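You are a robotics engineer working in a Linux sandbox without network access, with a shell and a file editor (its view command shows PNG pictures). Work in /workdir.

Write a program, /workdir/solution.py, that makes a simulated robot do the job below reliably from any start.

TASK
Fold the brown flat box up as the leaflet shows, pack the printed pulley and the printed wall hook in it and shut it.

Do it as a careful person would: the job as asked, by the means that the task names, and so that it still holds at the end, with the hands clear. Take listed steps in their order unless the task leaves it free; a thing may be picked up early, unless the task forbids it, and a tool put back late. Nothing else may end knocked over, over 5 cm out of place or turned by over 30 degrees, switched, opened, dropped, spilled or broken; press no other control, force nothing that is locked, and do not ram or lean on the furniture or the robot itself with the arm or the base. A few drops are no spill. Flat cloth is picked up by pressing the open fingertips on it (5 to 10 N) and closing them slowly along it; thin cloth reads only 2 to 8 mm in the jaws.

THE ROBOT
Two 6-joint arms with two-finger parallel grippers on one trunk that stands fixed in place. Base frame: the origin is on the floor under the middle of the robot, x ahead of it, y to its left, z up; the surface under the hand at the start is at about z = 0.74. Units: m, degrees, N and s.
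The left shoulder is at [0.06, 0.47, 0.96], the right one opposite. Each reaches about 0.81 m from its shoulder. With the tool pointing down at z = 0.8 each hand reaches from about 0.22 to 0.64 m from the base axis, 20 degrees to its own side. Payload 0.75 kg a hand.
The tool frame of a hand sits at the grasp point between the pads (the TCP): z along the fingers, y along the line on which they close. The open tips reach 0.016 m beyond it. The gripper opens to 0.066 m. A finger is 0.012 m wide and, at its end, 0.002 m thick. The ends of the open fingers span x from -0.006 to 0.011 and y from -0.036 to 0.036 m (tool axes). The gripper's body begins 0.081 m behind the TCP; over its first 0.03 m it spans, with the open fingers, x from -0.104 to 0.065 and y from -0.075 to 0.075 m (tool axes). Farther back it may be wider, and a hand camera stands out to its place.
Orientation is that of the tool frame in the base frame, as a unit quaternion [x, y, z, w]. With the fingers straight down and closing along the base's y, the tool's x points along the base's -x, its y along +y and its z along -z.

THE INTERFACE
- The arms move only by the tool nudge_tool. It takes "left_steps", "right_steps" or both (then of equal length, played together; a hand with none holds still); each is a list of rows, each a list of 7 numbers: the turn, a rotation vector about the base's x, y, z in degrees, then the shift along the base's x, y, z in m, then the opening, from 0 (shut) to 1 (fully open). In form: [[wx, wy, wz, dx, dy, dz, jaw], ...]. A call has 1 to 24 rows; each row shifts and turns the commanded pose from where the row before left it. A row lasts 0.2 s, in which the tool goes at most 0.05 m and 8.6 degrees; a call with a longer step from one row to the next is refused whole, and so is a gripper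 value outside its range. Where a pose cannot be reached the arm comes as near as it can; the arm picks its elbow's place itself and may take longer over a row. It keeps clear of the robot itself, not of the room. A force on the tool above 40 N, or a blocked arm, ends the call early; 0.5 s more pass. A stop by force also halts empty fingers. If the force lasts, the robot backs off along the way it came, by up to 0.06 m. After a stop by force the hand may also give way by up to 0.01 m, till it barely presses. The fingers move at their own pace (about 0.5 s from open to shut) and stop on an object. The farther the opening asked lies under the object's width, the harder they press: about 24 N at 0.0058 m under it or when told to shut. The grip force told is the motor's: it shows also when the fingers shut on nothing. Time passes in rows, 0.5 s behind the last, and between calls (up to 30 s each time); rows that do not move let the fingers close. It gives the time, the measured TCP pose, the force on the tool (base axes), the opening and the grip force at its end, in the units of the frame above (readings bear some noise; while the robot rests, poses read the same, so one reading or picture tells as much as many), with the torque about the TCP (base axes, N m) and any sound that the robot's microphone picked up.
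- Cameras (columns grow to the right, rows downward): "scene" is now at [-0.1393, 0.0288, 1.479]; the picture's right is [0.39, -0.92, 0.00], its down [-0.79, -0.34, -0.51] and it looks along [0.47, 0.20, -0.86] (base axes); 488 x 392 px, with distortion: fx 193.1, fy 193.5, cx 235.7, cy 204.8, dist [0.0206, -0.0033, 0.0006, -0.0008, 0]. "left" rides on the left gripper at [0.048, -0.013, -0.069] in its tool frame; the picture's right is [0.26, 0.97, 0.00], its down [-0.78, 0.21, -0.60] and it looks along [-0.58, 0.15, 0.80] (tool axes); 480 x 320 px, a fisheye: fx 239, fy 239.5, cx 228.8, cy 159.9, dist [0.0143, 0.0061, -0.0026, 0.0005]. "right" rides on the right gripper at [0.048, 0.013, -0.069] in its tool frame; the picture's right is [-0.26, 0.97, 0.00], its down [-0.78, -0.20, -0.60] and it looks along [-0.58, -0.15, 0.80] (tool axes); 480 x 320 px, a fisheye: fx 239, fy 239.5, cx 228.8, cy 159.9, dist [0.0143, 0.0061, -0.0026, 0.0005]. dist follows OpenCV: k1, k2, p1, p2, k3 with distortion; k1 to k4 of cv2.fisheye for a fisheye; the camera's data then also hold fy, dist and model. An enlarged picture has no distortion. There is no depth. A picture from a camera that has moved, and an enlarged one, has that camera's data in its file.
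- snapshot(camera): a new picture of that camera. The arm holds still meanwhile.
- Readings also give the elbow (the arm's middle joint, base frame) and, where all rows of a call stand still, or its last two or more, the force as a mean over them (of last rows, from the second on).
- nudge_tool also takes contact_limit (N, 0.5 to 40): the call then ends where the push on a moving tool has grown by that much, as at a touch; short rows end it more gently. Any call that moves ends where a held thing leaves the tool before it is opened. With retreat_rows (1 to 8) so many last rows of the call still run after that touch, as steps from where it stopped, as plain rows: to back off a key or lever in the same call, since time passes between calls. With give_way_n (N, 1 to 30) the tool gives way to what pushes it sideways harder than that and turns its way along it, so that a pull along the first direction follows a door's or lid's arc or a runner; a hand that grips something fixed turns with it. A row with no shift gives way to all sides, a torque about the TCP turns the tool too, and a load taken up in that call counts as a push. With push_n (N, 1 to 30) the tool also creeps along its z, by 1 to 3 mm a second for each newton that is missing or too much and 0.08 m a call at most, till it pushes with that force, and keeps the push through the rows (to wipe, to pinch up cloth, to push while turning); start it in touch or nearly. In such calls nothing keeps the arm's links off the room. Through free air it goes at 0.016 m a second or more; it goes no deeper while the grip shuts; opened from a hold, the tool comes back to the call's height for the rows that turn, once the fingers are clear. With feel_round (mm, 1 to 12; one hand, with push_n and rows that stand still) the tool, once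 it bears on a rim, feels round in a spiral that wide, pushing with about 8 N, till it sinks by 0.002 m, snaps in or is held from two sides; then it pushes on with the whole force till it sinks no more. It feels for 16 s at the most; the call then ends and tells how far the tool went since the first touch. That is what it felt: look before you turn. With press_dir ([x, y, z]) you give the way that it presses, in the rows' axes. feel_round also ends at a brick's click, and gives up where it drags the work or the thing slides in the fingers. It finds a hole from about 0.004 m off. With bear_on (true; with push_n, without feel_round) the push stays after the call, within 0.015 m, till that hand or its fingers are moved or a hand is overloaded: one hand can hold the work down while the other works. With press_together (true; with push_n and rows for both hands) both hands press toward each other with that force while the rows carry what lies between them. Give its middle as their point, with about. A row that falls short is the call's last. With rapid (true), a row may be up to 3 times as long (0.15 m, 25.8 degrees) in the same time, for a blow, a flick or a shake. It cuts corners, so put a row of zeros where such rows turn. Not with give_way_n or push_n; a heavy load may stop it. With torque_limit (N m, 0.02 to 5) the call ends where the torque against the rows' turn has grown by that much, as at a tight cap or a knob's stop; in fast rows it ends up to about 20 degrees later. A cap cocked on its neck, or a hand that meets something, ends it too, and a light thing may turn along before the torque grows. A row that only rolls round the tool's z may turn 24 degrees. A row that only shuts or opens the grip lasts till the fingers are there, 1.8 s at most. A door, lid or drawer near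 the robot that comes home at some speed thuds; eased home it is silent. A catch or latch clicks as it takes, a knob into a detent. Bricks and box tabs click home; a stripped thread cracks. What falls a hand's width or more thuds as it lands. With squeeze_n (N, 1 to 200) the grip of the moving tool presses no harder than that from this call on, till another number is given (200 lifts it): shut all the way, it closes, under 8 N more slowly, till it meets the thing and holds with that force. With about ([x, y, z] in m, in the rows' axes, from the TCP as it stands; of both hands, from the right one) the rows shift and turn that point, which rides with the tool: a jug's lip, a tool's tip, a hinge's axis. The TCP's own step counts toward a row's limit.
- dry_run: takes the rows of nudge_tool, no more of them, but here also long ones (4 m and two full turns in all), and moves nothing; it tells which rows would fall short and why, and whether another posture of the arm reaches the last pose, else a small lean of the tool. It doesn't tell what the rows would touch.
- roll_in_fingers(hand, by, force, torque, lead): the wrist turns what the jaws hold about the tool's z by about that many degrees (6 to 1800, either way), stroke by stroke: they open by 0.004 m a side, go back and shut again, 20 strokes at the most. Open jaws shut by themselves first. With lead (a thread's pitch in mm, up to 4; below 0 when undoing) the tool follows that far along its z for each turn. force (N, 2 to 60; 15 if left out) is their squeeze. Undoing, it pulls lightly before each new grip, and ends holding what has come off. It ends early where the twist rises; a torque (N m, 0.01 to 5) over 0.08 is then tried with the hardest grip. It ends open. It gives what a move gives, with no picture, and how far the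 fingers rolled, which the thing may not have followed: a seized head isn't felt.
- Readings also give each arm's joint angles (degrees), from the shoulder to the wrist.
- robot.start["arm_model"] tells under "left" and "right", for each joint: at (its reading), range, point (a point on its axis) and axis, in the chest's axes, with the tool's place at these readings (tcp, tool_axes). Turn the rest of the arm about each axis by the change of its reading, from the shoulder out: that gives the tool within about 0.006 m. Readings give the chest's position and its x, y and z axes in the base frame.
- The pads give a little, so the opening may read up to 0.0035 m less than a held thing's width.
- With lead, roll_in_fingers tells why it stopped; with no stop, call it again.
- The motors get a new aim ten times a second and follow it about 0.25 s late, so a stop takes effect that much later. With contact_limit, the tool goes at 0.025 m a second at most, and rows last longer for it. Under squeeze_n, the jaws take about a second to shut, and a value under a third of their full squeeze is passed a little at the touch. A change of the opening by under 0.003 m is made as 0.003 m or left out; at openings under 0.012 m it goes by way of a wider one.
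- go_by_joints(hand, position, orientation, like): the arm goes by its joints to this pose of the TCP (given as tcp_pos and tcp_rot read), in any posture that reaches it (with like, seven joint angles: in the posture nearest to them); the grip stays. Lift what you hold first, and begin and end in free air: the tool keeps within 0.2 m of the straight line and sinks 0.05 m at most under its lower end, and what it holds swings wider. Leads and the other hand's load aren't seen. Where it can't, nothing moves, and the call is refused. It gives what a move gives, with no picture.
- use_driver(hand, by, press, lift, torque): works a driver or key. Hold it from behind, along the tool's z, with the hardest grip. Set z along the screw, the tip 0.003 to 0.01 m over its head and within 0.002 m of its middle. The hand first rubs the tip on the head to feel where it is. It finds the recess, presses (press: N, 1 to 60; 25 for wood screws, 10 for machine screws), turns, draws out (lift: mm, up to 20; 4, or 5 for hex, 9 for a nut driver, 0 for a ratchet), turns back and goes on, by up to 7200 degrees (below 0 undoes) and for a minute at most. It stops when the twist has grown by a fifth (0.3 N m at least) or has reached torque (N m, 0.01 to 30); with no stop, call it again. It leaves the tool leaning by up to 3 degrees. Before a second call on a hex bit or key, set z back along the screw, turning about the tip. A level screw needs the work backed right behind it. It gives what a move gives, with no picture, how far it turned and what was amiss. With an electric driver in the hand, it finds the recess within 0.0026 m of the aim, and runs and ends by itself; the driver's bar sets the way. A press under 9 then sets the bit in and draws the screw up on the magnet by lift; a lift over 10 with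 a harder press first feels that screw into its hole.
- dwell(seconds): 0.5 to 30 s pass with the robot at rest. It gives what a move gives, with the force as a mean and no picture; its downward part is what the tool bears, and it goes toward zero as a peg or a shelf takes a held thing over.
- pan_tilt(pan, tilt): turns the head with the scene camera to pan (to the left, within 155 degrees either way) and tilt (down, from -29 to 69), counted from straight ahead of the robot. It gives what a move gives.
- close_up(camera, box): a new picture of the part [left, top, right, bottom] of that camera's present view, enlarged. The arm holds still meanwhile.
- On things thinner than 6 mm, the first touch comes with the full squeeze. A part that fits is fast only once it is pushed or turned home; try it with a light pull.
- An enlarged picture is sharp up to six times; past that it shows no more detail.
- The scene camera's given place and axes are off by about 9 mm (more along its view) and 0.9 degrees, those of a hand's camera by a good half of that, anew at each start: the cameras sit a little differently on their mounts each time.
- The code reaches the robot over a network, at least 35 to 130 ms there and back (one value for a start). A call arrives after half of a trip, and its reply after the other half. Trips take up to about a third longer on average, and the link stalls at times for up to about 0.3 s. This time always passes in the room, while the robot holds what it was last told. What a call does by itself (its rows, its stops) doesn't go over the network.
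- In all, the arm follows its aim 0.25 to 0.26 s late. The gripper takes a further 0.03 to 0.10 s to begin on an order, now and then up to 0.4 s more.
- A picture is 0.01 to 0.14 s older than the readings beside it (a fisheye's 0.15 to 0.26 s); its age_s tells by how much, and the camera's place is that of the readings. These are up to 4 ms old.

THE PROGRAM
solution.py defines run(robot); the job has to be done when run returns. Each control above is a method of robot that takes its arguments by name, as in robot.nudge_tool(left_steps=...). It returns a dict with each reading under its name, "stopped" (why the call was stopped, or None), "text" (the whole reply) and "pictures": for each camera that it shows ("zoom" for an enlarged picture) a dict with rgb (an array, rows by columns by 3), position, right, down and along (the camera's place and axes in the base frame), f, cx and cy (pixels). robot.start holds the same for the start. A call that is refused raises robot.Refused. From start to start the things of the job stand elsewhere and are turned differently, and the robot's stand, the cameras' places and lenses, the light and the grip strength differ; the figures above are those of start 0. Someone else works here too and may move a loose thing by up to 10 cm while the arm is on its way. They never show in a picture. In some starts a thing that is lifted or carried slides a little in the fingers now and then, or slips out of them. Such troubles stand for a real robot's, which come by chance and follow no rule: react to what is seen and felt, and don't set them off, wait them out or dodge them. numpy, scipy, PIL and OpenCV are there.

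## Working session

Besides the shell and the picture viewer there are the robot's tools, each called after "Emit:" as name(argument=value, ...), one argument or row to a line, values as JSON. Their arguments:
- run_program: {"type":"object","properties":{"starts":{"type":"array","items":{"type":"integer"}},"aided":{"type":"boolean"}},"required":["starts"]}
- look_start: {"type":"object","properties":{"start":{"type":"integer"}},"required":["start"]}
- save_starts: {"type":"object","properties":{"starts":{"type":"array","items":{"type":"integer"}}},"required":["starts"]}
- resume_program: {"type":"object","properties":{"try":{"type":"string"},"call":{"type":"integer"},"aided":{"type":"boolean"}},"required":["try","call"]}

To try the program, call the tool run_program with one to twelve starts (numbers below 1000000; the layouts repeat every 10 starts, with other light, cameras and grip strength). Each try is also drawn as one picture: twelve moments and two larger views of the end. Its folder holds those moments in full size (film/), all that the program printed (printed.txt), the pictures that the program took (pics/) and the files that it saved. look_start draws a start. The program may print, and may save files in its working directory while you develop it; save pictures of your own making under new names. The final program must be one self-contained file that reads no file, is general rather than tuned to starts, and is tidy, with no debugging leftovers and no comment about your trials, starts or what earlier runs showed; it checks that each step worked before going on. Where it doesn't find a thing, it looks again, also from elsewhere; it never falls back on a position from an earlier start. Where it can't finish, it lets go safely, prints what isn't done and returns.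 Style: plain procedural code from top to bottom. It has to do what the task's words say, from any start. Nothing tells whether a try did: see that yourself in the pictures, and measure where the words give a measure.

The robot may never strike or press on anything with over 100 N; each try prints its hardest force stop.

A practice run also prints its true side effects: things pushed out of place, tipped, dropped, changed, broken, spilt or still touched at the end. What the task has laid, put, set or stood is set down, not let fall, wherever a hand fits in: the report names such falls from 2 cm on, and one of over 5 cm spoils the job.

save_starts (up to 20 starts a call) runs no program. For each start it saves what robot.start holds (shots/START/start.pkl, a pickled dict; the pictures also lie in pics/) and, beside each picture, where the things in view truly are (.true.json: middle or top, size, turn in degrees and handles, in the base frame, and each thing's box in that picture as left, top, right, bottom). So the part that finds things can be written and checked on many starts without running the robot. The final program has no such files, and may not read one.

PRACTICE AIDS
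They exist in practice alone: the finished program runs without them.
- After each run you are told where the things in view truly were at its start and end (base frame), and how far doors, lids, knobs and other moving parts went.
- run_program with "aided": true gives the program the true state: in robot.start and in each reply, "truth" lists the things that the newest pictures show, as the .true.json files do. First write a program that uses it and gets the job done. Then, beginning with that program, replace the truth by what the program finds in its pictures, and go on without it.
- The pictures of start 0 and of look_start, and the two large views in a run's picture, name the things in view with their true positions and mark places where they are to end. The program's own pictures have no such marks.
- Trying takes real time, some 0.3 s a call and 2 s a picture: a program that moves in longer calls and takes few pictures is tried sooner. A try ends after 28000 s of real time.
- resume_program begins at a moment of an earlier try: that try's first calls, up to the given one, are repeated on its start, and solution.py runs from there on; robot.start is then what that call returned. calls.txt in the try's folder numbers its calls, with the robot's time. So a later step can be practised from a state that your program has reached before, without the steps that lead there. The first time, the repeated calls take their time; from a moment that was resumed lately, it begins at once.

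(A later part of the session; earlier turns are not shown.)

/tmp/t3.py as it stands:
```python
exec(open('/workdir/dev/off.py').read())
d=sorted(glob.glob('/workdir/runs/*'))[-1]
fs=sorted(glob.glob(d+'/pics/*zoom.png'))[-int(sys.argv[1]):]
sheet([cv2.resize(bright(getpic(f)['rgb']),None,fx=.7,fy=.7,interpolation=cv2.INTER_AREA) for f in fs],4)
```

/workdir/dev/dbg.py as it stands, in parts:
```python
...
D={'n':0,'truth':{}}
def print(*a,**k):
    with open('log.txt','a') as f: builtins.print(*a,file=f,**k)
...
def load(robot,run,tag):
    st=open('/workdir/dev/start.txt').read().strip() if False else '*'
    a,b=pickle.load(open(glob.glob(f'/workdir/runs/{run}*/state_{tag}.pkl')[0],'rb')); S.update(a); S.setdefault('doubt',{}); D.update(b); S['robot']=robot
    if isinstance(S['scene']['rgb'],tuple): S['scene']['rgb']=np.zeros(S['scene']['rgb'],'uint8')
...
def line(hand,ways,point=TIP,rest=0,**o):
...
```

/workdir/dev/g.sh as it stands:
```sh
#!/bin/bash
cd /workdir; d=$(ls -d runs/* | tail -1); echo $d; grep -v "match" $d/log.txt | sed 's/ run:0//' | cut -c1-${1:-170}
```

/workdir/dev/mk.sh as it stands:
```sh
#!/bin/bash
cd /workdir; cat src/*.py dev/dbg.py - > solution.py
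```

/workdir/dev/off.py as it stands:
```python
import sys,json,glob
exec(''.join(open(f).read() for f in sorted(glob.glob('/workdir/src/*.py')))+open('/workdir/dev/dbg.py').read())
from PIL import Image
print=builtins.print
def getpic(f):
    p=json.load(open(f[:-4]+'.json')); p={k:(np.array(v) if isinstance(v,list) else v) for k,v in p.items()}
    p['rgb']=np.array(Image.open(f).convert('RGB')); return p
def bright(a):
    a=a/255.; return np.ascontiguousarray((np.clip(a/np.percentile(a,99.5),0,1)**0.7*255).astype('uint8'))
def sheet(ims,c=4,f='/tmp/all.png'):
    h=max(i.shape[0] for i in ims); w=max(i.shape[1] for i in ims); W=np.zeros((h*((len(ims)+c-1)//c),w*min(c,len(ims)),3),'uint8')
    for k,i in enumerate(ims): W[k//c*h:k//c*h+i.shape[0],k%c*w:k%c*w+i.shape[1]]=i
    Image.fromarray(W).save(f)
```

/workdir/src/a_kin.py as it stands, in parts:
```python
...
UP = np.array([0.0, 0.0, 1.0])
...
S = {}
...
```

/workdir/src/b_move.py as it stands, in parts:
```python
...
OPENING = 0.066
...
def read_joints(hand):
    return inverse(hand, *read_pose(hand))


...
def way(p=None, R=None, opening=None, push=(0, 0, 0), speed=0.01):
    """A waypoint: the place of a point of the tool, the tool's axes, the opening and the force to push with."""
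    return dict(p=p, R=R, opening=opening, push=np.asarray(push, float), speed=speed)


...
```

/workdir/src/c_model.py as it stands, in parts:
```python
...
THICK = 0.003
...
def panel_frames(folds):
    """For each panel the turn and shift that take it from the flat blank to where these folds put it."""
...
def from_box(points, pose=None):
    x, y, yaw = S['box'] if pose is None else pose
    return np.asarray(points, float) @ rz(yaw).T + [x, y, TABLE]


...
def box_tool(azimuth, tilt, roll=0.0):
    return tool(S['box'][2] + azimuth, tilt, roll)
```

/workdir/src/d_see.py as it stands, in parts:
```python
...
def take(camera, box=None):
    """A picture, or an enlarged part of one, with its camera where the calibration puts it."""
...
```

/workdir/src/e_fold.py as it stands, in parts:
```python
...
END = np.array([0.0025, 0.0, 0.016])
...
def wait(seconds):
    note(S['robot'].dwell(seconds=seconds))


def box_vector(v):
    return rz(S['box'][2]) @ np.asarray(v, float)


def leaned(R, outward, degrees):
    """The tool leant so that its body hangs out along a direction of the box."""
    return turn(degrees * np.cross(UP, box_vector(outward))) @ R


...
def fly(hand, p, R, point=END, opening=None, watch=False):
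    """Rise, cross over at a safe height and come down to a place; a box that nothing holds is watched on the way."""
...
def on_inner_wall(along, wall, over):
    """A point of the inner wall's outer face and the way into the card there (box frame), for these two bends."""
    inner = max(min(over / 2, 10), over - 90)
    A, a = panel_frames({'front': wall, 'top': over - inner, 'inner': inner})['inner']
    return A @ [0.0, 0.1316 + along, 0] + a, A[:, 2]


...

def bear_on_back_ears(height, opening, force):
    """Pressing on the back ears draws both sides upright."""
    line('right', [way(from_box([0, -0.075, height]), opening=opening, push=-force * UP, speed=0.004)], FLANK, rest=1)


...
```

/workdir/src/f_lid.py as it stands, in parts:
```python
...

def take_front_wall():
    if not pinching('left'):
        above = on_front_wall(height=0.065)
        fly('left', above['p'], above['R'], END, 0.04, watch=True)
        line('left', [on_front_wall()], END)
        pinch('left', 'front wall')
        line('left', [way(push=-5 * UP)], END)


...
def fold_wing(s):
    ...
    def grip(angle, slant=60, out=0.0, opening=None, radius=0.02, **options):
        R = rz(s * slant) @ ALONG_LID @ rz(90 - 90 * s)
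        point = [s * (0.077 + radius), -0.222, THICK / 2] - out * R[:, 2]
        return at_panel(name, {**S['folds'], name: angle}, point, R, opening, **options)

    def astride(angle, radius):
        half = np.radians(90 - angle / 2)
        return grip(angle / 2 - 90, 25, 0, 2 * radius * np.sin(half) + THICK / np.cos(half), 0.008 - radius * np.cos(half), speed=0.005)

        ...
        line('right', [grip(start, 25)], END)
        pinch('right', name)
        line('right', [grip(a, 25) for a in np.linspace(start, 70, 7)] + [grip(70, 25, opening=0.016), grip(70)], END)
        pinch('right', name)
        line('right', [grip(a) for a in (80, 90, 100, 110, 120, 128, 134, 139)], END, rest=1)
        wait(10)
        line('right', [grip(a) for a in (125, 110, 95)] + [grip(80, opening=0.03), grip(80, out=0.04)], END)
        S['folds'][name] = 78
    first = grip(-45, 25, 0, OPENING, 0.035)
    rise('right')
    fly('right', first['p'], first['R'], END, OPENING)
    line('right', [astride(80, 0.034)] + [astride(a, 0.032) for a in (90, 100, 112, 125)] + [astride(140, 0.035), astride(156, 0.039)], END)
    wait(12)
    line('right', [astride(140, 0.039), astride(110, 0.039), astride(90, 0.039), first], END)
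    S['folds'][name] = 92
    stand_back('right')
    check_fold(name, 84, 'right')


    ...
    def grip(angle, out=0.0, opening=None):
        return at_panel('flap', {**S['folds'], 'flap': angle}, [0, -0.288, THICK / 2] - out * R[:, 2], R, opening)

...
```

Emit:
resume_program(
  try="062_start4",
  call=357,
  aided=true,
)

```text
start 4: the program ran to its end; ended at 705 s after 23 calls; force stops 0; side effects: print box front is still touched; print box inner is still touched; picture: runs/064_start4/film.png
truly, at the start (base frame, m): brown flat box middle [0.482, 0.033, 0.741], turned 169.0 degrees; printed pulley middle [0.671, 0.122, 0.749], turned 100.0 degrees; brown flat box inside top [0.482, 0.031, 0.743], turned 169.0 degrees; printed wall hook middle [0.617, -0.157, 0.749], turned -114.0 degrees; brown flat box right lid wing middle [0.351, -0.145, 0.741], turned to 0.0 degrees (shut 90.0, open 0.0); planet gear middle [0.385, 0.695, 0.752], turned 101.0 degrees; brown flat box right back ear middle [0.359, -0.046, 0.741], turned to 0.0 degrees (shut 90.0, open 0.0); planet gear middle [0.41, 0.772, 0.752], turned 112.0 degrees; brown flat box lid middle [0.445, -0.16, 0.741], turned to 0.0 degrees (shut 90.0, open 0.0); brown flat box back wall middle [0.463, -0.066, 0.741], turned to -0.0 degrees (shut 90.0, open 0.0); brown flat box lid flap middle [0.428, -0.249, 0.741], turned to 0.0 degrees (shut 90.0, open 0.0); sun gear middle [0.385, 0.535, 0.769], turned -83.0 degrees; brown flat box right side middle [0.378, 0.053, 0.741], turned to -0.0 degrees (shut 90.0, open 0.0); brown flat box left lid wing middle [0.538, -0.181, 0.741], turned to 0.0 degrees (shut 90.0, open 0.0); ring gear middle [0.56, 0.715, 0.748], turned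 -90.0 degrees; brown flat box left back ear middle [0.567, -0.085, 0.741], turned to 0.0 degrees (shut 90.0, open 0.0)
truly, at the end (base frame, m): brown flat box middle [0.392, 0.039, 0.741], turned 158.0 degrees; printed pulley middle [0.671, 0.122, 0.749], turned 100.0 degrees; brown flat box inside top [0.391, 0.038, 0.743], turned 158.0 degrees; printed wall hook middle [0.617, -0.157, 0.749], turned -114.0 degrees; brown flat box front wall middle [0.42, 0.111, 0.766], turned to 89.7 degrees (shut 90.0, open 0.0); brown flat box inner wall middle [0.418, 0.104, 0.766], turned to 88.9 degrees (shut 90.0, open 0.0); brown flat box wall top middle [0.419, 0.107, 0.789], turned to 91.7 degrees (shut 90.0, open 0.0); brown flat box left lid wing middle [0.406, -0.132, 0.839], turned to 92.0 degrees (shut 90.0, open 0.0); brown flat box right side middle [0.316, 0.069, 0.766], turned to 90.1 degrees (shut 90.0, open 0.0); brown flat box left side middle [0.468, 0.009, 0.766], turned to 89.4 degrees (shut 90.0, open 0.0); brown flat box lid middle [0.331, -0.113, 0.823], turned to 0.0 degrees (shut 90.0, open 0.0); brown flat box lid flap middle [0.307, -0.175, 0.885], turned to 0.4 degrees (shut 90.0, open 0.0); brown flat box right back ear middle [0.314, -0.01, 0.765], turned to 86.5 degrees (shut 90.0, open 0.0); brown flat box left back ear middle [0.415, -0.05, 0.766], turned to 87.1 degrees (shut 90.0, open 0.0); brown flat box back wall middle [0.357, -0.048, 0.758], turned to 42.9 degrees (shut 90.0, open 0.0); pin cap middle [0.375, 0.345, 0.746], turned 90.0 degrees
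truly, parts that move: brown flat box right lid wing turns from 90 (shut) to 0 (open) degrees: 0 at the start, 0 to 0.6 on the way, 0.5 at the end; brown flat box right back ear turns from 90 (shut) to 0 (open) degrees: 0 at the start, 0 to 90 on the way, 86.5 at the end; brown flat box lid turns from 90 (shut) to 0 (open) degrees: 0 at the start, -0.2 to 11.6 on the way, 0 at the end; brown flat box back wall turns from 90 (shut) to 0 (open) degrees: -0 at the start, -1.1 to 90.5 on the way, 42.9 at the end; brown flat box lid flap turns from 90 (shut) to 0 (open) degrees: 0 at the start, 0 to 0.4 on the way, 0.4 at the end; brown flat box right side turns from 90 (shut) to 0 (open) degrees: -0 at the start, -0 to 90.4 on the way, 90.1 at the end; brown flat box left lid wing turns from 90 (shut) to 0 (open) degrees: 0 at the start, -0.2 to 154.1 on the way, 92 at the end; brown flat box left back ear turns from 90 (shut) to 0 (open) degrees: 0 at the start, 0 to 90 on the way, 87.1 at the end
```

```bash
cd /workdir; dev/g.sh; python3 /tmp/t3.py 10
```

```text
runs/064_start4
358 rise:2 r [85 -161 200] e [-1 1 -10] F [-3 -6 -8] g30/0 box [2 2 1] -0/0 B=43.0 L=0.3 wF=80.6
361 r [78 -183 100] e [1 0 -0] F [10 6 -9] g66/0 box [2 2 1] -0/0 B=42.9 L=0.3 wF=80.6
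363 r [65 -173 109] e [1 0 -2] F [9 6 -10] g66/0 box [2 2 1] -0/0 B=42.9 L=0.3 wF=80.6
365 r [63 -173 110] e [3 0 -2] F [-0 -3 -9] g56/1 box [2 2 2] -0/0 B=43.4 L=0.2 wF=87.4
367 r [59 -173 110] e [4 -0 -2] F [0 -3 -10] g49/0 box [2 2 2] -0/0 B=42.8 L=0.1 wF=102.1
369 r [57 -174 109] e [5 -0 -1] F [1 -2 -8] g40/0 box [1 1 2] -0/0 B=43.1 L=0.0 wF=112.9
371 r [54 -176 108] e [5 -0 -0] F [-0 -3 -7] g28/2 box [1 1 1] -1/0 B=42.6 L=0.0 wF=127.9
373 r [52 -178 106] e [6 0 0] F [-0 -3 -6] g21/1 box [-0 1 1] -1/0 B=42.7 L=0.0 wF=140.8
   ! 375 ['stopped in row 3 (right hand): the held thing left the tool; the commanded pose is now the measured one']
376 r [49 -179 107] e [4 1 3] F [1 0 -10] g14/3 box [-0 1 2] -1/0 B=43.2 L=-0.0 wF=154.0
379 r [124 -208 74] e [1 1 2] F [-10 -5 6] g65/0 box [-0 1 1] -2/0 B=42.9 L=0.0 wF=92.0
```

View /tmp/all.png

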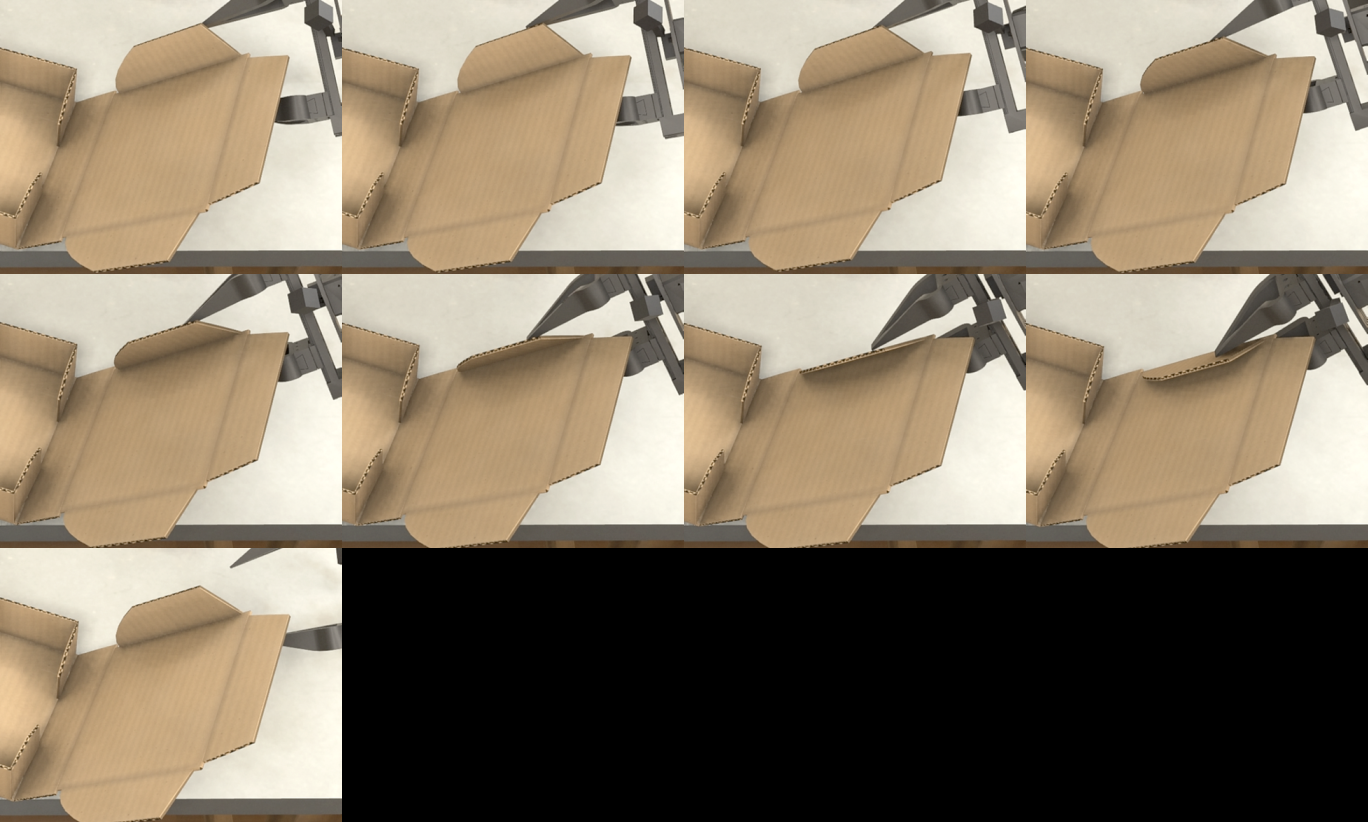

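```bash
cd /workdir; python3 - <<'E'
p='src/f_lid.py'; s=open(p).read()
a=s.index('    def astride(angle, radius)'); b=s.index("    take_front_wall()\n    start = S['folds'].get(name, 0)")
s=s[:a]+'''    def astride(angle):
        half = np.radians(90 - angle / 2)
        return grip(angle / 2 - 90, 25, 0, 0.078 * np.sin(half) + THICK / np.cos(half), 0.006 - 0.039 * np.cos(half), speed=0.005)

'''+s[b:]
a=s.index('    first = grip(-45, 25'); b=s.index("    S['folds'][name] = 92")
s=s[:a]+'''    outside = grip(-40, 25, 0, OPENING, 0.06)
    fly('right', outside['p'], outside['R'], END, OPENING)
    line('right', [grip(-50, 25, 0, OPENING, 0)] + [astride(a) for a in (80, 95, 110, 125, 140, 152, 163)], END)
    wait(11)
    line('right', [astride(a) for a in (140, 110, 90)] + [outside], END)
'''+s[b:]
open(p,'w').write(s)
E
dev/mk.sh <<'E'
def run(robot):
    load(robot,'060_start3',414); D['ang']='B L bN bF'; D['film']=('run',); D['at']=(0.0,-0.07,0.17)
    def behind(back, lid, along, tilt, force=0.0, clear=0.0):
        R = leaned(box_tool(0, 0), (0, -1, 0), tilt)
        A, a = panel_frames({'back': back, 'lid': lid})['lid']
        tip = from_box(A @ [0, -0.1247 - along, -clear] + a)
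        return way(tip - 0.032 * R[:, 1], R, 0.06, force * box_vector(A[:, 2]), 0.008)
    first = behind(40, 0, 0.125, 60, clear=0.025)
    fly('right', first['p'], first['R'], END, first['opening'])
    for w in ((42, 0, 0.125, 60), (55, 0, 0.11, 58, 0.3), (68, 0, 0.09, 55, 0.6), (80, 0, 0.07, 52, 1),(90, 0, 0.052, 50, 1.3), (90, 15, 0.05, 48, 2.5), (90, 30, 0.05, 46, 2.5),(90, 42, 0.05, 44, 2.5),(90, 52, 0.05, 42, 3)):
        try: line('right',[behind(*w)],END,rest=1)
        except Failed as e: print(e); break
        print(read_joints('right'))
E
```

```text
(no output)
```

Emit:
resume_program(
  try="060_start3",
  call=414,
  aided=true,
)

```text
start 3: the program ran to its end; ended at 789 s after 11 calls; force stops 1, the hardest at 40 N; side effects: print box roll is still touched; print box lid is still touched; print box flap is still touched; picture: runs/065_start3/film.png
truly, at the start (base frame, m): brown flat box middle [0.462, -0.088, 0.741], turned 173.0 degrees; printed pulley middle [0.556, 0.155, 0.749], turned 78.0 degrees; brown flat box inside top [0.462, -0.089, 0.743], turned 173.0 degrees; printed wall hook middle [0.621, -0.204, 0.749], turned -94.0 degrees; brown flat box lid middle [0.437, -0.282, 0.741], turned to 0.0 degrees (shut 90.0, open 0.0); brown flat box right lid wing middle [0.342, -0.273, 0.741], turned to 0.0 degrees (shut 90.0, open 0.0); brown flat box right front ear middle [0.37, 0.027, 0.741], turned to -0.0 degrees (shut 90.0, open 0.0); brown flat box back wall middle [0.449, -0.188, 0.741], turned to -0.0 degrees (shut 90.0, open 0.0); brown flat box lid flap middle [0.426, -0.373, 0.741], turned to 0.0 degrees (shut 90.0, open 0.0); brown flat box right back ear middle [0.345, -0.174, 0.741],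 turned to 0.0 degrees (shut 90.0, open 0.0); brown flat box left lid wing middle [0.532, -0.297, 0.741], turned to 0.0 degrees (shut 90.0, open 0.0); brown flat box inner wall middle [0.482, 0.066, 0.741], turned to 0.0 degrees (shut 90.0, open 0.0); brown flat box wall top middle [0.478, 0.039, 0.741], turned to 0.0 degrees (shut 90.0, open 0.0); brown flat box left back ear middle [0.554, -0.2, 0.741], turned to 0.0 degrees (shut 90.0, open 0.0); brown flat box front wall middle [0.475, 0.012, 0.741], turned to -0.0 degrees (shut 90.0, open 0.0); brown flat box right side middle [0.357, -0.074, 0.741], turned to -0.0 degrees (shut 90.0, open 0.0)
truly, at the end (base frame, m): brown flat box middle [0.417, 0.04, 0.741], turned -175.0 degrees; printed pulley middle [0.388, 0.035, 0.752], turned 112.0 degrees; brown flat box inside top [0.417, 0.038, 0.743], turned -175.0 degrees; printed wall hook middle [0.459, 0.037, 0.752], turned -85.0 degrees; brown flat box wall top middle [0.411, 0.112, 0.789], turned to 90.1 degrees (shut 90.0, open 0.0); brown flat box lid middle [0.429, -0.113, 0.833], turned to -1.5 degrees (shut 90.0, open 0.0); brown flat box front wall middle [0.41, 0.116, 0.766], turned to 90.5 degrees (shut 90.0, open 0.0); brown flat box inner wall middle [0.411, 0.109, 0.766], turned to 89.0 degrees (shut 90.0, open 0.0); brown flat box left front ear middle [0.463, 0.117, 0.766], turned to 90.0 degrees (shut 90.0, open 0.0); brown flat box right front ear middle [0.358, 0.109, 0.766], turned to 90.0 degrees (shut 90.0, open 0.0); brown flat box lid flap middle [0.432, -0.143, 0.9], turned to 92.4 degrees (shut 90.0, open 0.0); brown flat box left lid wing middle [0.51, -0.094, 0.847], turned to 76.3 degrees (shut 90.0, open 0.0); brown flat box right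 lid wing middle [0.349, -0.107, 0.847], turned to 82.5 degrees (shut 90.0, open 0.0); brown flat box back wall middle [0.424, -0.051, 0.76], turned to 51.0 degrees (shut 90.0, open 0.0); brown flat box left back ear middle [0.478, -0.029, 0.766], turned to 87.7 degrees (shut 90.0, open 0.0); brown flat box left side middle [0.498, 0.047, 0.766], turned to 89.3 degrees (shut 90.0, open 0.0)
truly, parts that move: brown flat box lid turns from 90 (shut) to 0 (open) degrees: 0 at the start, -10.9 to 22.9 on the way, -1.5 at the end; brown flat box right lid wing turns from 90 (shut) to 0 (open) degrees: 0 at the start, 0 to 138.8 on the way, 82.5 at the end; brown flat box right front ear turns from 90 (shut) to 0 (open) degrees: -0 at the start, -2 to 126.2 on the way, 90 at the end; brown flat box back wall turns from 90 (shut) to 0 (open) degrees: -0 at the start, -1.1 to 84.7 on the way, 51 at the end; brown flat box lid flap turns from 90 (shut) to 0 (open) degrees: 0 at the start, -10 to 97.1 on the way, 92.4 at the end; brown flat box right back ear turns from 90 (shut) to 0 (open) degrees: 0 at the start, -2 to 137.4 on the way, 84.4 at the end; brown flat box left lid wing turns from 90 (shut) to 0 (open) degrees: 0 at the start, 0 to 128.6 on the way, 76.3 at the end; brown flat box inner wall turns from 90 (shut) to 0 (open) degrees: 0 at the start, 0 to 107.6 on the way, 89 at the end
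```

```bash
cd /workdir; dev/g.sh; python3 /tmp/t3.py 8
```

```text
runs/065_start3
417 r [-0 -221 87] e [-0 1 -1] F [-0 -1 -9] g60/0 box [-6 1 1] -1/0 bN=84.4 bF=87.8 B=25.3 L=-3.4
[ 11.8537  33.6101 109.71    80.4287  63.318  -52.978 ]
419 r [-0 -185 103] e [-0 0 0] F [-2 -1 -8] g60/0 box [-6 1 1] -1/0 bN=84.4 bF=87.8 B=31.3 L=1.0
[ 17.3021  31.411  107.8445  80.5683  59.6516 -46.7346]
421 r [1 -148 103] e [1 0 1] F [-11 -6 5] g60/0 box [-6 1 1] -1/0 bN=84.4 bF=87.8 B=41.1 L=0.9 P=60
[ 23.0486  31.9452 104.1695  79.2363  54.739  -40.185 ]
423 r [6 -123 99] e [6 -5 7] F [-14 -14 11] g60/1 box [-5 2 1] 0/0 bN=84.4 bF=87.8 B=48.6 L=0.2 P=88
[ 26.7259  33.2567 100.3898  76.7797  50.8828 -34.8224]
   ! 425 ['stopped in row 5 (right hand): the force on the tool passed its limit at 40 N (the readings are from after the stop); the commanded pose is now the measured on
a move was stopped: stopped in row 5 (right hand): the force on the tool passed its limit at 40 N (the readings are from after the stop); the commanded pose is now the me
```

View /tmp/all.png

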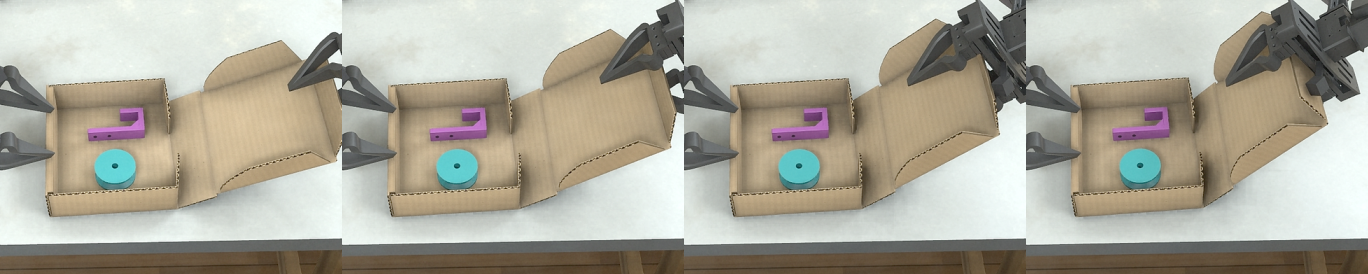

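```bash
cd /workdir; python3 - <<'E'
p='src/f_lid.py'; s=open(p).read()
s=s.replace("""    first = behind(40, 0, 0.125, 60, clear=0.025)
    fly('right', first['p'], first['R'], END, first['opening'])
    line('right', [behind(*w) for w in ((42, 0, 0.125, 60), (55,""","""    back = min(S['folds']['back'], 42)
    first = behind(back, min(S['folds']['lid'], 0), 0.125, 60, clear=0.012)
    fly('right', first['p'] + box_vector([0, -0.045, 0]), first['R'], END, first['opening'])
    line('right', [first] + [behind(*w) for w in ((back + 3, 0, 0.125, 60), (55,""")
open(p,'w').write(s)
E
for s in 1 4 8 5; do echo "## $s"; sed -n '/fold the front wall up/,/fold the back wall up/p' runs/060_start$s/log.txt | grep -v "rise:\|match 1\|pry:\|hold:\|back_off" | sed 's/roll_inner_wall/roll/;s/bear_on_back_ears/bear/' | cut -c1-140 | awk '/Trying to lock/{print;exit}{print}' | tail -n +2 | head -34; done
```

```text
## 1
281 located [0.427 0.083 -1.433] None box [-8 5 1] 0/0 sN=81 sF=78 fN=75 fF=76 bN=87 bF=88 t=482
292 located [0.429 0.075 -1.887] None box [-8 5 2] 1/0 sN=81 sF=78 fN=74 fF=75 bN=87 bF=88 I=7 t=502
300 curl_front:11 l [1 171 2] e [1 2 -2] F [-11 5 6] g66/1 box [-8 5 1] 1/0
302 curl_front:12 l [-0 36 67] e [-0 2 2] F [-12 12 11] g66/0 box [-8 5 1] 1/0 sN=76 sF=75 fN=112 fF=112 F=95 T=37 I=28
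304 curl_front:15 l [-1 133 72] e [-1 -1 0] F [13 -6 -6] g66/0 box [-8 5 1] 1/0 fN=78 fF=78 F=54 T=22 I=13
311   match 3 [8.3 -4.2 -0.9] {'front': 54} 0.88
== 311 lock the front wall t=546 box [-8 6 1] 1/0 sN=77 sF=77 fN=78 fF=78 bN=87 bF=88 F=53 T=22 I=13
312 located [0.428 0.075 -1.540] None box [-8 5 1] 1/0 sN=77 sF=77 fN=78 fF=78 bN=87 bF=88 F=53 T=22 I=13 t=546
328 located [0.425 0.081 -0.623] None box [-7 6 1] 1/0 sN=77 sF=77 fN=78 fF=78 bN=87 bF=88 F=53 T=22 I=13 t=564
333 lock_front:4 r [0 -77 47] e [0 0 -2] F [-3 -2 14] g65/0 box [-7 6 1] 1/0 sN=77 sF=78 F=52
334 bear:2 r [1 -74 43] e [1 1 -0] F [-8 -10 19] g53/0 box [-7 6 1] 1/0 sN=84 sF=84 fN=82 fF=82 bN=90 bF=91 F=49
337 roll:21 l [1 99 70] e [1 0 -1] F [-11 6 4] g53/0 box [-7 6 1] 1/0 fN=87 fF=87 F=75
338 bear:2 r [0 -73 39] e [0 2 -1] F [-7 -8 16] g45/0 box [-7 6 1] 1/0 sN=88 sF=88
339 roll:24 l [1 63 38] e [1 2 -3] F [-7 7 7] g53/0 box [-7 6 1] 1/0 fN=90 fF=90 F=90 T=71 I=27
340 bear:2 r [0 -72 44] e [0 3 -0] F [4 5 -9] g51/0 box [-7 6 1] 1/0 bN=87 bF=88
341 roll:27 l [1 62 4] e [1 1 -3] F [3 -3 4] g36/12 box [-6 7 5] 1/2 F=85 T=66 I=72 B=-2
342 roll:29 l [-1 75 4] e [-1 1 -4] F [13 -13 -7] g31/29 box [-8 18 4] 1/2 T=44 I=99
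343 roll:33 l [-1 75 5] e [-1 1 -3] F [-1 1 -8] g31/28 box [-8 18 6] 1/2 T=42 I=102
344 roll:33 l [2 73 8] e [2 -0 -0] F [-1 1 -11] g30/31 box [-6 17 9] 1/2 bF=90 T=34 I=110
345 roll:33 l [3 73 10] e [3 -0 2] F [7 -6 -12] g30/30 box [-5 16 10] 1/2 sF=90 F=87 T=31 I=114
347 roll:35 l [-0 63 73] e [-0 -0 -2] F [-1 1 -8] g66/0 box [-6 -3 1] 1/0 sN=81 sF=78 fN=81 fF=79 bF=88 F=54 T=38 I=64 B=0
Trying to lock the front wall: the inner wall jammed.
## 4
254 located [0.426 0.084 -1.122] None box [3 -2 1] 0/0 sN=80 sF=79 fN=72 fF=76 bN=84 bF=87 t=438
265 located [0.428 0.078 -1.743] None box [3 -3 2] 1/0 sN=80 sF=79 fN=72 fF=76 bN=84 bF=86 T=5 t=457
273 curl_front:11 l [2 173 3] e [2 4 -1] F [-10 7 6] g66/0 box [3 -3 1] 1/0 T=7 I=1
275 curl_front:12 l [0 35 66] e [0 0 2] F [-13 12 11] g66/0 box [3 -3 1] 1/0 sN=75 sF=75 fN=115 fF=114 F=96 T=44 I=20
277 curl_front:15 l [1 134 73] e [1 -1 1] F [13 -6 -6] g66/0 box [3 -3 1] 1/0 fN=78 fF=78 F=54 T=26 I=8
284   match 3 [-0.8 3.9 -0.7] {'front': 54} 0.90
== 284 lock the front wall t=500 box [3 -2 1] 1/0 sN=76 sF=76 fN=78 fF=78 bN=84 bF=86 F=54 T=26 I=8
285 located [0.427 0.078 -1.339] None box [4 -2 1] 0/0 sN=76 sF=76 fN=78 fF=78 bN=84 bF=86 F=54 T=26 I=8 t=500
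290 lock_front:4 r [-0 -77 47] e [-0 0 -2] F [1 -0 12] g65/0 box [3 -2 1] 0/0 sN=77 sF=77 F=52
291 bear:2 r [1 -73 42] e [1 2 -1] F [-9 -10 18] g53/0 box [3 -2 1] 0/0 sN=85 sF=83 fN=83 fF=81 bN=88 bF=90 F=50
294 roll:21 l [1 99 70] e [1 -1 -1] F [-10 7 4] g52/0 box [3 -2 1] 0/0 fN=88 fF=87 F=76
295 bear:2 r [0 -73 40] e [0 2 -0] F [-6 -7 16] g48/0 box [3 -2 1] 0/0 sN=88 sF=86
296 roll:24 l [1 62 39] e [1 1 -2] F [-10 8 6] g52/0 box [3 -2 1] 0/0 fN=90 fF=94 F=90 T=73 I=21
297 bear:2 r [0 -71 44] e [0 4 -0] F [6 8 -11] g50/0 box [3 -2 1] 0/0 bN=85 bF=87 T=75
298 roll:27 l [2 60 8] e [2 -1 1] F [-5 3 6] g34/2 box [5 -3 1] 0/0 sN=90 sF=90 fF=90 T=96 I=51
299 roll:29 l [1 72 9] e [1 -2 1] F [14 -13 -5] g8/22 box [3 -4 2] -1/1 T=73 I=107
300 roll:37 l [1 72 8] e [1 -1 0] F [6 -5 19] g8/22 box [3 -4 2] 0/0
301 roll:38 l [1 72 8] e [1 -1 0] F [7 -5 20] g8/28 box [3 -4 2] 0/1 T=75 I=105
302 bear:2 r [0 -73 39] e [0 2 -2] F [5 3 7] g50/0 box [3 -4 1] 0/0
304 roll:40 l [0 74 72] e [0 1 -3] F [-1 1 -9] g45/0 box [3 -3 1] 0/0 bN=83 bF=85 T=78 I=101
   ! 306 ['heard: click, click']
306 press_ridge:4 l [-1 71 49] e [-1 0 -3] F [6 -3 32] g49/0 box [3 -3 1] 0/0 T=91 I=88
307 press_ridge:5 l [-2 70 68] e [-2 -0 -2] F [-1 0 -9] g50/0 box [3 -3 1] 0/0
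308 lock_front:11 r [0 -73 67] e [0 1 -3] F [12 9 -9] g50/0 box [3 -3 1] 0/0
314   match 3 [-3.3 2.8 -0.3] {'front': 92} 0.92
== 314 fold the back wall up t=556 box [3 -3 1] 0/0 sN=90 sF=89 fN=90 fF=90 bN=82 bF=84 F=89 T=91 I=88
## 8
292 located [0.431 0.084 -2.642] None box [4 -2 1] -0/0 sN=81 sF=80 fN=73 fF=76 bN=85 bF=87 t=506
308 located [0.429 0.085 -2.221] None box [4 -3 2] 0/0 sN=81 sF=80 fN=73 fF=76 bN=85 bF=87 t=524
319 located [0.431 0.081 -2.773] None box [3 -4 2] -0/0 sN=81 sF=80 fN=73 fF=76 bN=85 bF=87 T=2 I=6 t=544
327 curl_front:11 l [1 172 2] e [1 3 -2] F [-9 5 5] g66/1 box [3 -4 1] -0/0
329 curl_front:12 l [-1 34 68] e [-1 0 3] F [-11 10 9] g65/0 box [3 -4 1] -0/0 sN=76 sF=76 fN=109 fF=109 F=95 T=36 I=27
331 curl_front:15 l [1 133 74] e [1 -2 2] F [13 -6 -6] g66/0 box [3 -4 1] -0/0 fN=78 fF=78 F=53 T=20 I=13
338   match 3 [-2.5 5.7 0.2] {'front': 54} 0.88
== 338 lock the front wall t=588 box [3 -4 1] -0/0 sN=76 sF=76 fN=78 fF=78 bN=85 bF=87 F=53 T=20 I=13
339 located [0.429 0.080 -2.284] None box [4 -3 1] -1/0 sN=76 sF=76 fN=78 fF=78 bN=85 bF=87 F=53 T=20 I=13 t=588
344 lock_front:4 r [-3 -77 47] e [-3 0 -2] F [-9 -7 16] g65/0 box [4 -2 1] -1/0 sN=78 bN=84 F=51
345 bear:2 r [-1 -73 43] e [-1 2 -0] F [-11 -10 19] g53/0 box [4 -2 1] -1/0 sN=86 sF=83 fN=84 fF=81 bN=89 bF=91 F=49
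348 roll:21 l [0 99 70] e [0 -1 0] F [-11 5 5] g52/0 box [4 -2 1] -1/0 fN=88 fF=87 F=76
349 bear:2 r [-1 -73 39] e [-1 2 -1] F [-6 -7 17] g46/0 box [4 -2 1] -1/0 sN=91 sF=88
350 roll:24 l [-0 63 38] e [-0 2 -3] F [-12 9 7] g53/0 box [4 -2 1] -1/0 fN=90 fF=90 F=90 T=71 I=26
351 bear:2 r [-1 -72 42] e [-1 3 -2] F [0 1 -8] g51/0 box [4 -3 1] -1/0 sN=90 bN=86 bF=88
352 roll:27 l [3 61 10] e [3 -1 3] F [1 -1 7] g33/1 box [6 -2 1] -1/0 sF=90 T=97 I=50
353 roll:29 l [0 71 12] e [0 -2 4] F [10 -10 -3] g8/30 box [4 -4 2] -1/1 sF=88 T=72 I=108
354 roll:37 l [1 71 11] e [1 -2 3] F [-9 6 21] g8/30 box [4 -3 2] -1/1
   ! 355 ["left hand out of reach, approached as far as the arm can: row 1 (row 1: the arm can't take"]
355 roll:38 l [1 71 12] e [1 -2 4] F [1 -1 1] g8/30 box [4 -3 2] -1/1
356 bear:2 r [0 -72 40] e [0 3 -1] F [-3 -2 12] g51/0 box [4 -3 1] -1/0
   ! 357 ['heard: click, click']
358 roll:40 l [1 74 73] e [1 1 -2] F [-2 2 -8] g45/0 box [4 -3 1] -1/0 T=80 I=98
360 press_ridge:4 l [-1 71 50] e [-1 1 -2] F [-5 4 28] g50/0 box [4 -3 1] -1/0 T=90 I=90
361 press_ridge:5 l [-1 70 69] e [-1 -0 -1] F [-2 1 -9] g50/0 box [4 -3 1] -1/0
362 lock_front:11 r [0 -72 67] e [0 2 -3] F [12 11 -10] g51/0 box [4 -3 1] -1/0
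368   match 3 [-4.2 3.4 0.7] {'front': 92} 0.89
== 368 fold the back wall up t=644 box [4 -3 1] -1/0 sN=89 sF=89 fN=90 fF=90 bN=85 bF=86 F=89 T=90 I=90
## 5
360 located [0.430 0.081 -2.240] None box [1 -3 1] 0/0 sN=81 sF=79 fN=71 fF=76 bN=88 bF=87 t=560
376 located [0.428 0.083 -1.678] None box [1 -2 2] 1/0 sN=81 sF=79 fN=71 fF=76 bN=88 bF=87 t=577
387 located [0.429 0.078 -1.921] None box [1 -3 2] -0/0 sN=81 sF=79 fN=71 fF=76 bN=87 bF=87 t=596
398 located [0.431 0.074 -2.088] None box [1 -2 2] 0/0 sN=81 sF=79 fN=71 fF=76 bN=87 bF=87 t=615
409 located [0.432 0.067 -2.139] None box [1 -2 2] 0/0 sN=80 sF=79 fN=71 fF=76 bN=87 bF=87 t=634
417 curl_front:11 l [3 177 0] e [3 9 -4] F [-12 11 6] g66/0 box [1 -2 1] 0/0
419 curl_front:12 l [-2 35 61] e [-2 0 -4] F [-12 9 4] g66/0 box [1 -2 1] 0/0
421 curl_front:15 l [1 134 72] e [1 -1 0] F [14 -6 -6] g66/0 box [1 -2 1] 0/0
428   match 3 [-0.5 3.4 -0.1] {'front': -16} 0.82
Trying to fold the front wall up: the front stands at only -16 degrees.
431 located [0.432 0.068 -1.886] None box [1 -2 1] -0/0 sN=80 sF=79 fN=70 fF=76 bN=87 bF=87 t=680
447 located [0.425 0.082 -0.602] None box [2 -2 2] -0/0 sN=80 sF=79 fN=70 fF=76 bN=87 bF=87 t=698
458 located [0.426 0.073 -0.925] None box [2 -3 2] -0/0 sN=80 sF=79 fN=70 fF=76 bN=87 bF=87 T=2 I=6 t=717
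466 curl_front:11 l [0 171 2] e [0 3 -2] F [-11 6 5] g66/0 box [2 -3 1] -0/0
468 curl_front:12 l [-1 36 65] e [-1 1 1] F [-13 13 10] g65/0 box [2 -3 1] -0/0 sN=75 sF=75 fN=113 fF=112 F=96 T=36 I=29
470 curl_front:15 l [-1 134 72] e [-1 -1 0] F [14 -6 -6] g66/0 box [2 -3 1] -0/0 fN=78 fF=78 F=53 T=21 I=14
477   match 3 [0.1 3.7 -0.7] {'front': 54} 0.87
== 477 lock the front wall t=760 box [2 -2 1] -0/0 sN=76 sF=76 fN=78 fF=78 bN=87 bF=87 F=53 T=21 I=14
478 located [0.427 0.073 -1.018] None box [1 -2 1] 0/0 sN=76 sF=76 fN=78 fF=78 bN=87 bF=87 F=53 T=21 I=14 t=760
494 located [0.425 0.082 0.061] None box [1 -3 2] -0/0 sN=76 sF=76 fN=77 fF=77 bN=87 bF=87 F=52 T=21 I=14 t=778
499 lock_front:4 r [-0 -77 48] e [-0 -0 -1] F [-1 -2 15] g64/0 box [1 -3 1] -0/0 sN=77 sF=77 F=51
500 bear:2 r [0 -73 43] e [0 2 -0] F [-8 -7 18] g52/0 box [1 -3 1] -0/0 sN=85 sF=85 fN=83 fF=83 bN=91 bF=92 F=49
503 roll:21 l [2 100 69] e [2 1 -1] F [-12 6 3] g52/0 box [1 -3 1] -0/0 fN=88 fF=88 F=75
504 bear:2 r [-0 -73 39] e [-0 2 -1] F [-9 -8 16] g44/0 box [1 -3 1] -0/0 sN=90 sF=90
505 roll:24 l [0 62 37] e [0 2 -4] F [-12 9 6] g52/0 box [1 -3 1] -0/0 fN=90 fF=90 F=90 T=70 I=28
506 bear:2 r [0 -72 43] e [0 3 -1] F [3 4 -9] g50/0 box [1 -3 1] -0/0 bN=88 bF=88
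507 roll:27 l [1 61 7] e [1 -1 0] F [1 -1 7] g32/3 box [2 -4 1] -0/0 F=88 T=96 I=54
508 roll:29 l [2 72 9] e [2 -1 1] F [13 -13 -4] g8/17 box [2 -4 2] -0/0 T=74 I=107
509 roll:37 l [2 73 8] e [2 -1 0] F [-3 2 18] g8/16 box [2 -4 2] -0/0 T=75 I=105
510 roll:38 l [2 73 8] e [2 -1 -0] F [-3 2 19] g8/17 box [2 -4 2] -0/0 T=78 I=103
511 bear:2 r [1 -73 40] e [1 2 -1] F [6 4 8] g50/0 box [2 -4 1] -0/0 T=80 I=100
   ! 512 ['heard: click, click']
513 roll:40 l [1 75 73] e [1 2 -2] F [-2 2 -9] g45/0 box [2 -4 1] -0/0 I=98
515 press_ridge:4 l [-2 70 49] e [-2 -0 -3] F [-1 -1 31] g50/0 box [2 -4 1] -0/0 bN=85 bF=86 T=91 I=88
```

```bash
cd /workdir; cat > /tmp/lk.py <<'E'
def span(wall, over, outside, height, inward, down, along=0.035):
    front, back = on_inner_wall(along, wall, over)[0], np.array([0, 0.0767 + outside, height])
    lean = np.degrees(np.arctan2(front[2] - back[2], back[1] - front[1]))
    return way(from_box((front + back) / 2), leaned(box_tool(0, 0), (0, 1, 0), lean), np.linalg.norm(front - back),
               box_vector([0, -inward, -down]), 0.005)
def astride(width, height, down, opening):
    return way(from_box([0, 0.0785 - width / 2, height]), box_tool(0, 0), opening, -down * UP, 0.004)
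E
(cat /tmp/lk.py; cat <<'E'
def run(robot):
    load(robot,'060_start1',340); D['ang']='F T I sN sF'; D['film']=('run',); D['at']=(0.0,0.05,0.09)
    outside=0.007
    for w in [span(90, 110, outside, 0.028, 0, 3), span(90, 118, outside, 0.026, 0, 3), span(90, 125, outside, 0.025, 0, 3, 0.036), span(90, 132, outside, 0.024, 0, 3, 0.036),span(90, 140, outside, 0.022, 0, 2.5, 0.037),
                  astride(0.036, 0.012, 1.5, 0.036), astride(0.034, 0.007, 0, 0.034)]:
        line('left',[w],END,rest=1); take('left')
E
) | dev/mk.sh; cat /tmp/t3.py
```

```text
exec(open('/workdir/dev/off.py').read())
d=sorted(glob.glob('/workdir/runs/*'))[-1]
fs=sorted(glob.glob(d+'/pics/*zoom.png'))[-int(sys.argv[1]):]
sheet([cv2.resize(bright(getpic(f)['rgb']),None,fx=.7,fy=.7,interpolation=cv2.INTER_AREA) for f in fs],4)
```

Emit:
resume_program(
  try="060_start1",
  call=340,
  aided=true,
)

```text
start 1: the program ran to its end; ended at 596 s after 22 calls; force stops 0; side effects: print box front is still touched; print box inner is still touched; picture: runs/066_start1/film.png
truly, at the start (base frame, m): brown flat box middle [0.481, 0.074, 0.741], turned 165.0 degrees; printed pulley middle [0.655, 0.1, 0.749], turned 90.0 degrees; brown flat box inside top [0.481, 0.073, 0.743], turned 165.0 degrees; printed wall hook middle [0.61, -0.205, 0.749], turned -101.0 degrees; planet gear middle [0.385, 0.695, 0.752], turned 101.0 degrees; planet gear middle [0.41, 0.772, 0.752], turned 112.0 degrees; brown flat box right lid wing middle [0.336, -0.092, 0.741], turned to 0.0 degrees (shut 90.0, open 0.0); brown flat box lid middle [0.429, -0.115, 0.741], turned to 0.0 degrees (shut 90.0, open 0.0); brown flat box right back ear middle [0.353, 0.006, 0.741],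 turned to 0.0 degrees (shut 90.0, open 0.0); sun gear middle [0.385, 0.535, 0.769], turned -83.0 degrees; brown flat box lid flap middle [0.405, -0.203, 0.741], turned to 0.0 degrees (shut 90.0, open 0.0); brown flat box back wall middle [0.454, -0.023, 0.741], turned to -0.0 degrees (shut 90.0, open 0.0); ring gear middle [0.56, 0.715, 0.748], turned -90.0 degrees; brown flat box left lid wing middle [0.52, -0.143, 0.741], turned to 0.0 degrees (shut 90.0, open 0.0); brown flat box right side middle [0.379, 0.102, 0.741], turned to -0.0 degrees (shut 90.0, open 0.0); brown flat box left back ear middle [0.556, -0.05, 0.741], turned to 0.0 degrees (shut 90.0, open 0.0)
truly, at the end (base frame, m): brown flat box middle [0.419, 0.088, 0.741], turned -180.0 degrees; printed pulley middle [0.655, 0.1, 0.749], turned 90.0 degrees; brown flat box inside top [0.419, 0.086, 0.743], turned -180.0 degrees; brown flat box inner wall middle [0.419, 0.145, 0.769], turned to 50.6 degrees (shut 90.0, open 0.0); brown flat box front wall middle [0.419, 0.164, 0.766], turned to 90.0 degrees (shut 90.0, open 0.0); brown flat box wall top middle [0.419, 0.161, 0.789], turned to 97.3 degrees (shut 90.0, open 0.0); brown flat box right front ear middle [0.367, 0.161, 0.766], turned to 89.6 degrees (shut 90.0, open 0.0); brown flat box left back ear middle [0.474, 0.014, 0.765], turned to 87.8 degrees (shut 90.0, open 0.0); brown flat box right back ear middle [0.365, 0.013, 0.765], turned to 87.0 degrees (shut 90.0, open 0.0); brown flat box back wall middle [0.42, -0.013, 0.741], turned to 0.0 degrees (shut 90.0, open 0.0); brown flat box left side middle [0.501, 0.088, 0.766], turned to 90.0 degrees (shut 90.0, open 0.0); brown flat box right side middle [0.338, 0.088, 0.766], turned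 to 90.0 degrees (shut 90.0, open 0.0); brown flat box lid middle [0.42, -0.108, 0.741], turned to -0.0 degrees (shut 90.0, open 0.0); brown flat box left lid wing middle [0.515, -0.111, 0.742], turned to 0.3 degrees (shut 90.0, open 0.0); brown flat box right lid wing middle [0.324, -0.112, 0.742], turned to 0.7 degrees (shut 90.0, open 0.0); pin cap middle [0.375, 0.345, 0.746], turned 90.0 degrees
truly, parts that move: brown flat box right lid wing turns from 90 (shut) to 0 (open) degrees: 0 at the start, 0 to 0.8 on the way, 0.7 at the end; brown flat box lid turns from 90 (shut) to 0 (open) degrees: 0 at the start, -0.3 to 0 on the way, -0 at the end; brown flat box right back ear turns from 90 (shut) to 0 (open) degrees: 0 at the start, -5.7 to 147.1 on the way, 87 at the end; brown flat box lid flap turns from 90 (shut) to 0 (open) degrees: 0 at the start, 0 to 0.6 on the way, 0.5 at the end; brown flat box back wall turns from 90 (shut) to 0 (open) degrees: -0 at the start, -0 to 0.3 on the way, 0 at the end; brown flat box left lid wing turns from 90 (shut) to 0 (open) degrees: 0 at the start, 0 to 0.3 on the way, 0.3 at the end; brown flat box right side turns from 90 (shut) to 0 (open) degrees: -0 at the start, -0 to 137.3 on the way, 90 at the end; brown flat box left back ear turns from 90 (shut) to 0 (open) degrees: 0 at the start, -1.1 to 148.5 on the way, 87.8 at the end
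```

```bash
cd /workdir; dev/g.sh; python3 /tmp/t3.py 7
```

```text
runs/066_start1
341 l [-0 62 30] e [-0 1 -4] F [-6 6 5] g50/1 box [-7 6 1] 1/0 sN=89.2 sF=89.2 bN=87 bF=88 F=90.5 T=89.2 I=25.8
344 l [-0 62 27] e [-0 1 -3] F [-10 8 5] g46/1 box [-7 8 1] 1/0 sN=89.7 sF=89.7 F=90.5 T=94.5 I=26.1
347 l [-0 63 24] e [-0 1 -3] F [-11 9 5] g46/1 box [-7 8 1] 1/0 sN=90.0 sF=90.0 F=90.5 T=97.4 I=28.0
350 l [-0 63 23] e [-0 -0 -3] F [-10 9 6] g42/0 box [-7 10 1] 1/0 sN=90.0 sF=90.0 F=90.5 T=97.9 I=31.0
353 l [-0 64 20] e [-0 -1 -2] F [-11 9 6] g38/1 box [-7 11 1] 1/0 sN=90.0 sF=90.0 F=90.5 T=98.1 I=36.3
356 l [2 62 10] e [2 2 -2] F [-11 11 7] g36/4 box [-6 8 1] 1/0 sN=90.0 sF=90.0 F=90.3 T=97.5 I=47.6
   ! 359 ['stopped in row 3 (left hand): the held thing left the tool; the commanded pose is now the measured one']
360 l [1 62 6] e [1 0 -1] F [9 -7 1] g34/2 box [-6 7 1] 1/0 sN=90.0 sF=90.0 F=90.0 T=97.3 I=50.6
```

View /tmp/all.png

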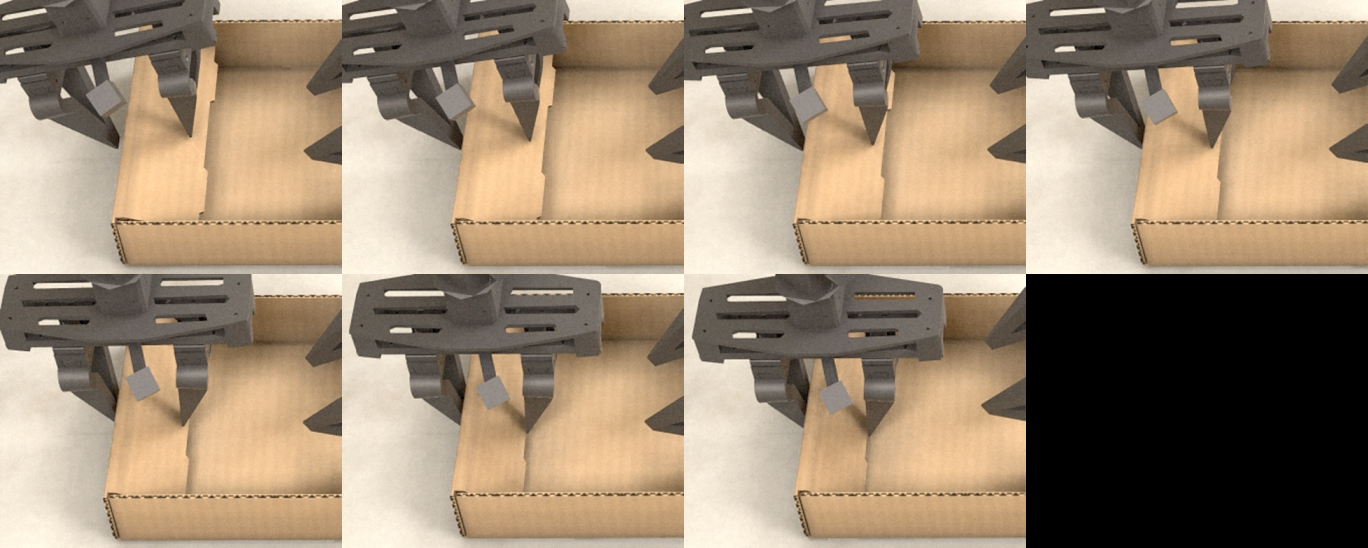

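```bash
cd /workdir; (cat /tmp/lk.py; cat <<'E'
def run(robot):
    load(robot,'060_start1',340); D['ang']='F T I sN sF fN fF'; D['film']=('run',); D['at']=(0.0,0.05,0.09)
    outside=0.007
    line('left',[span(90, 110, outside, 0.028, 0, 3), span(90, 125, outside, 0.025, 0, 3, 0.036)],END)
    line('left',[span(90, 140, outside, 0.022, 0, 2.5, 0.037)],END)
    line('left',[astride(0.036, 0.012, 1.5, 0.036), astride(0.034, 0.007, 0, 0.034)],END)
E
) | dev/mk.sh
```

```text
(no output)
```

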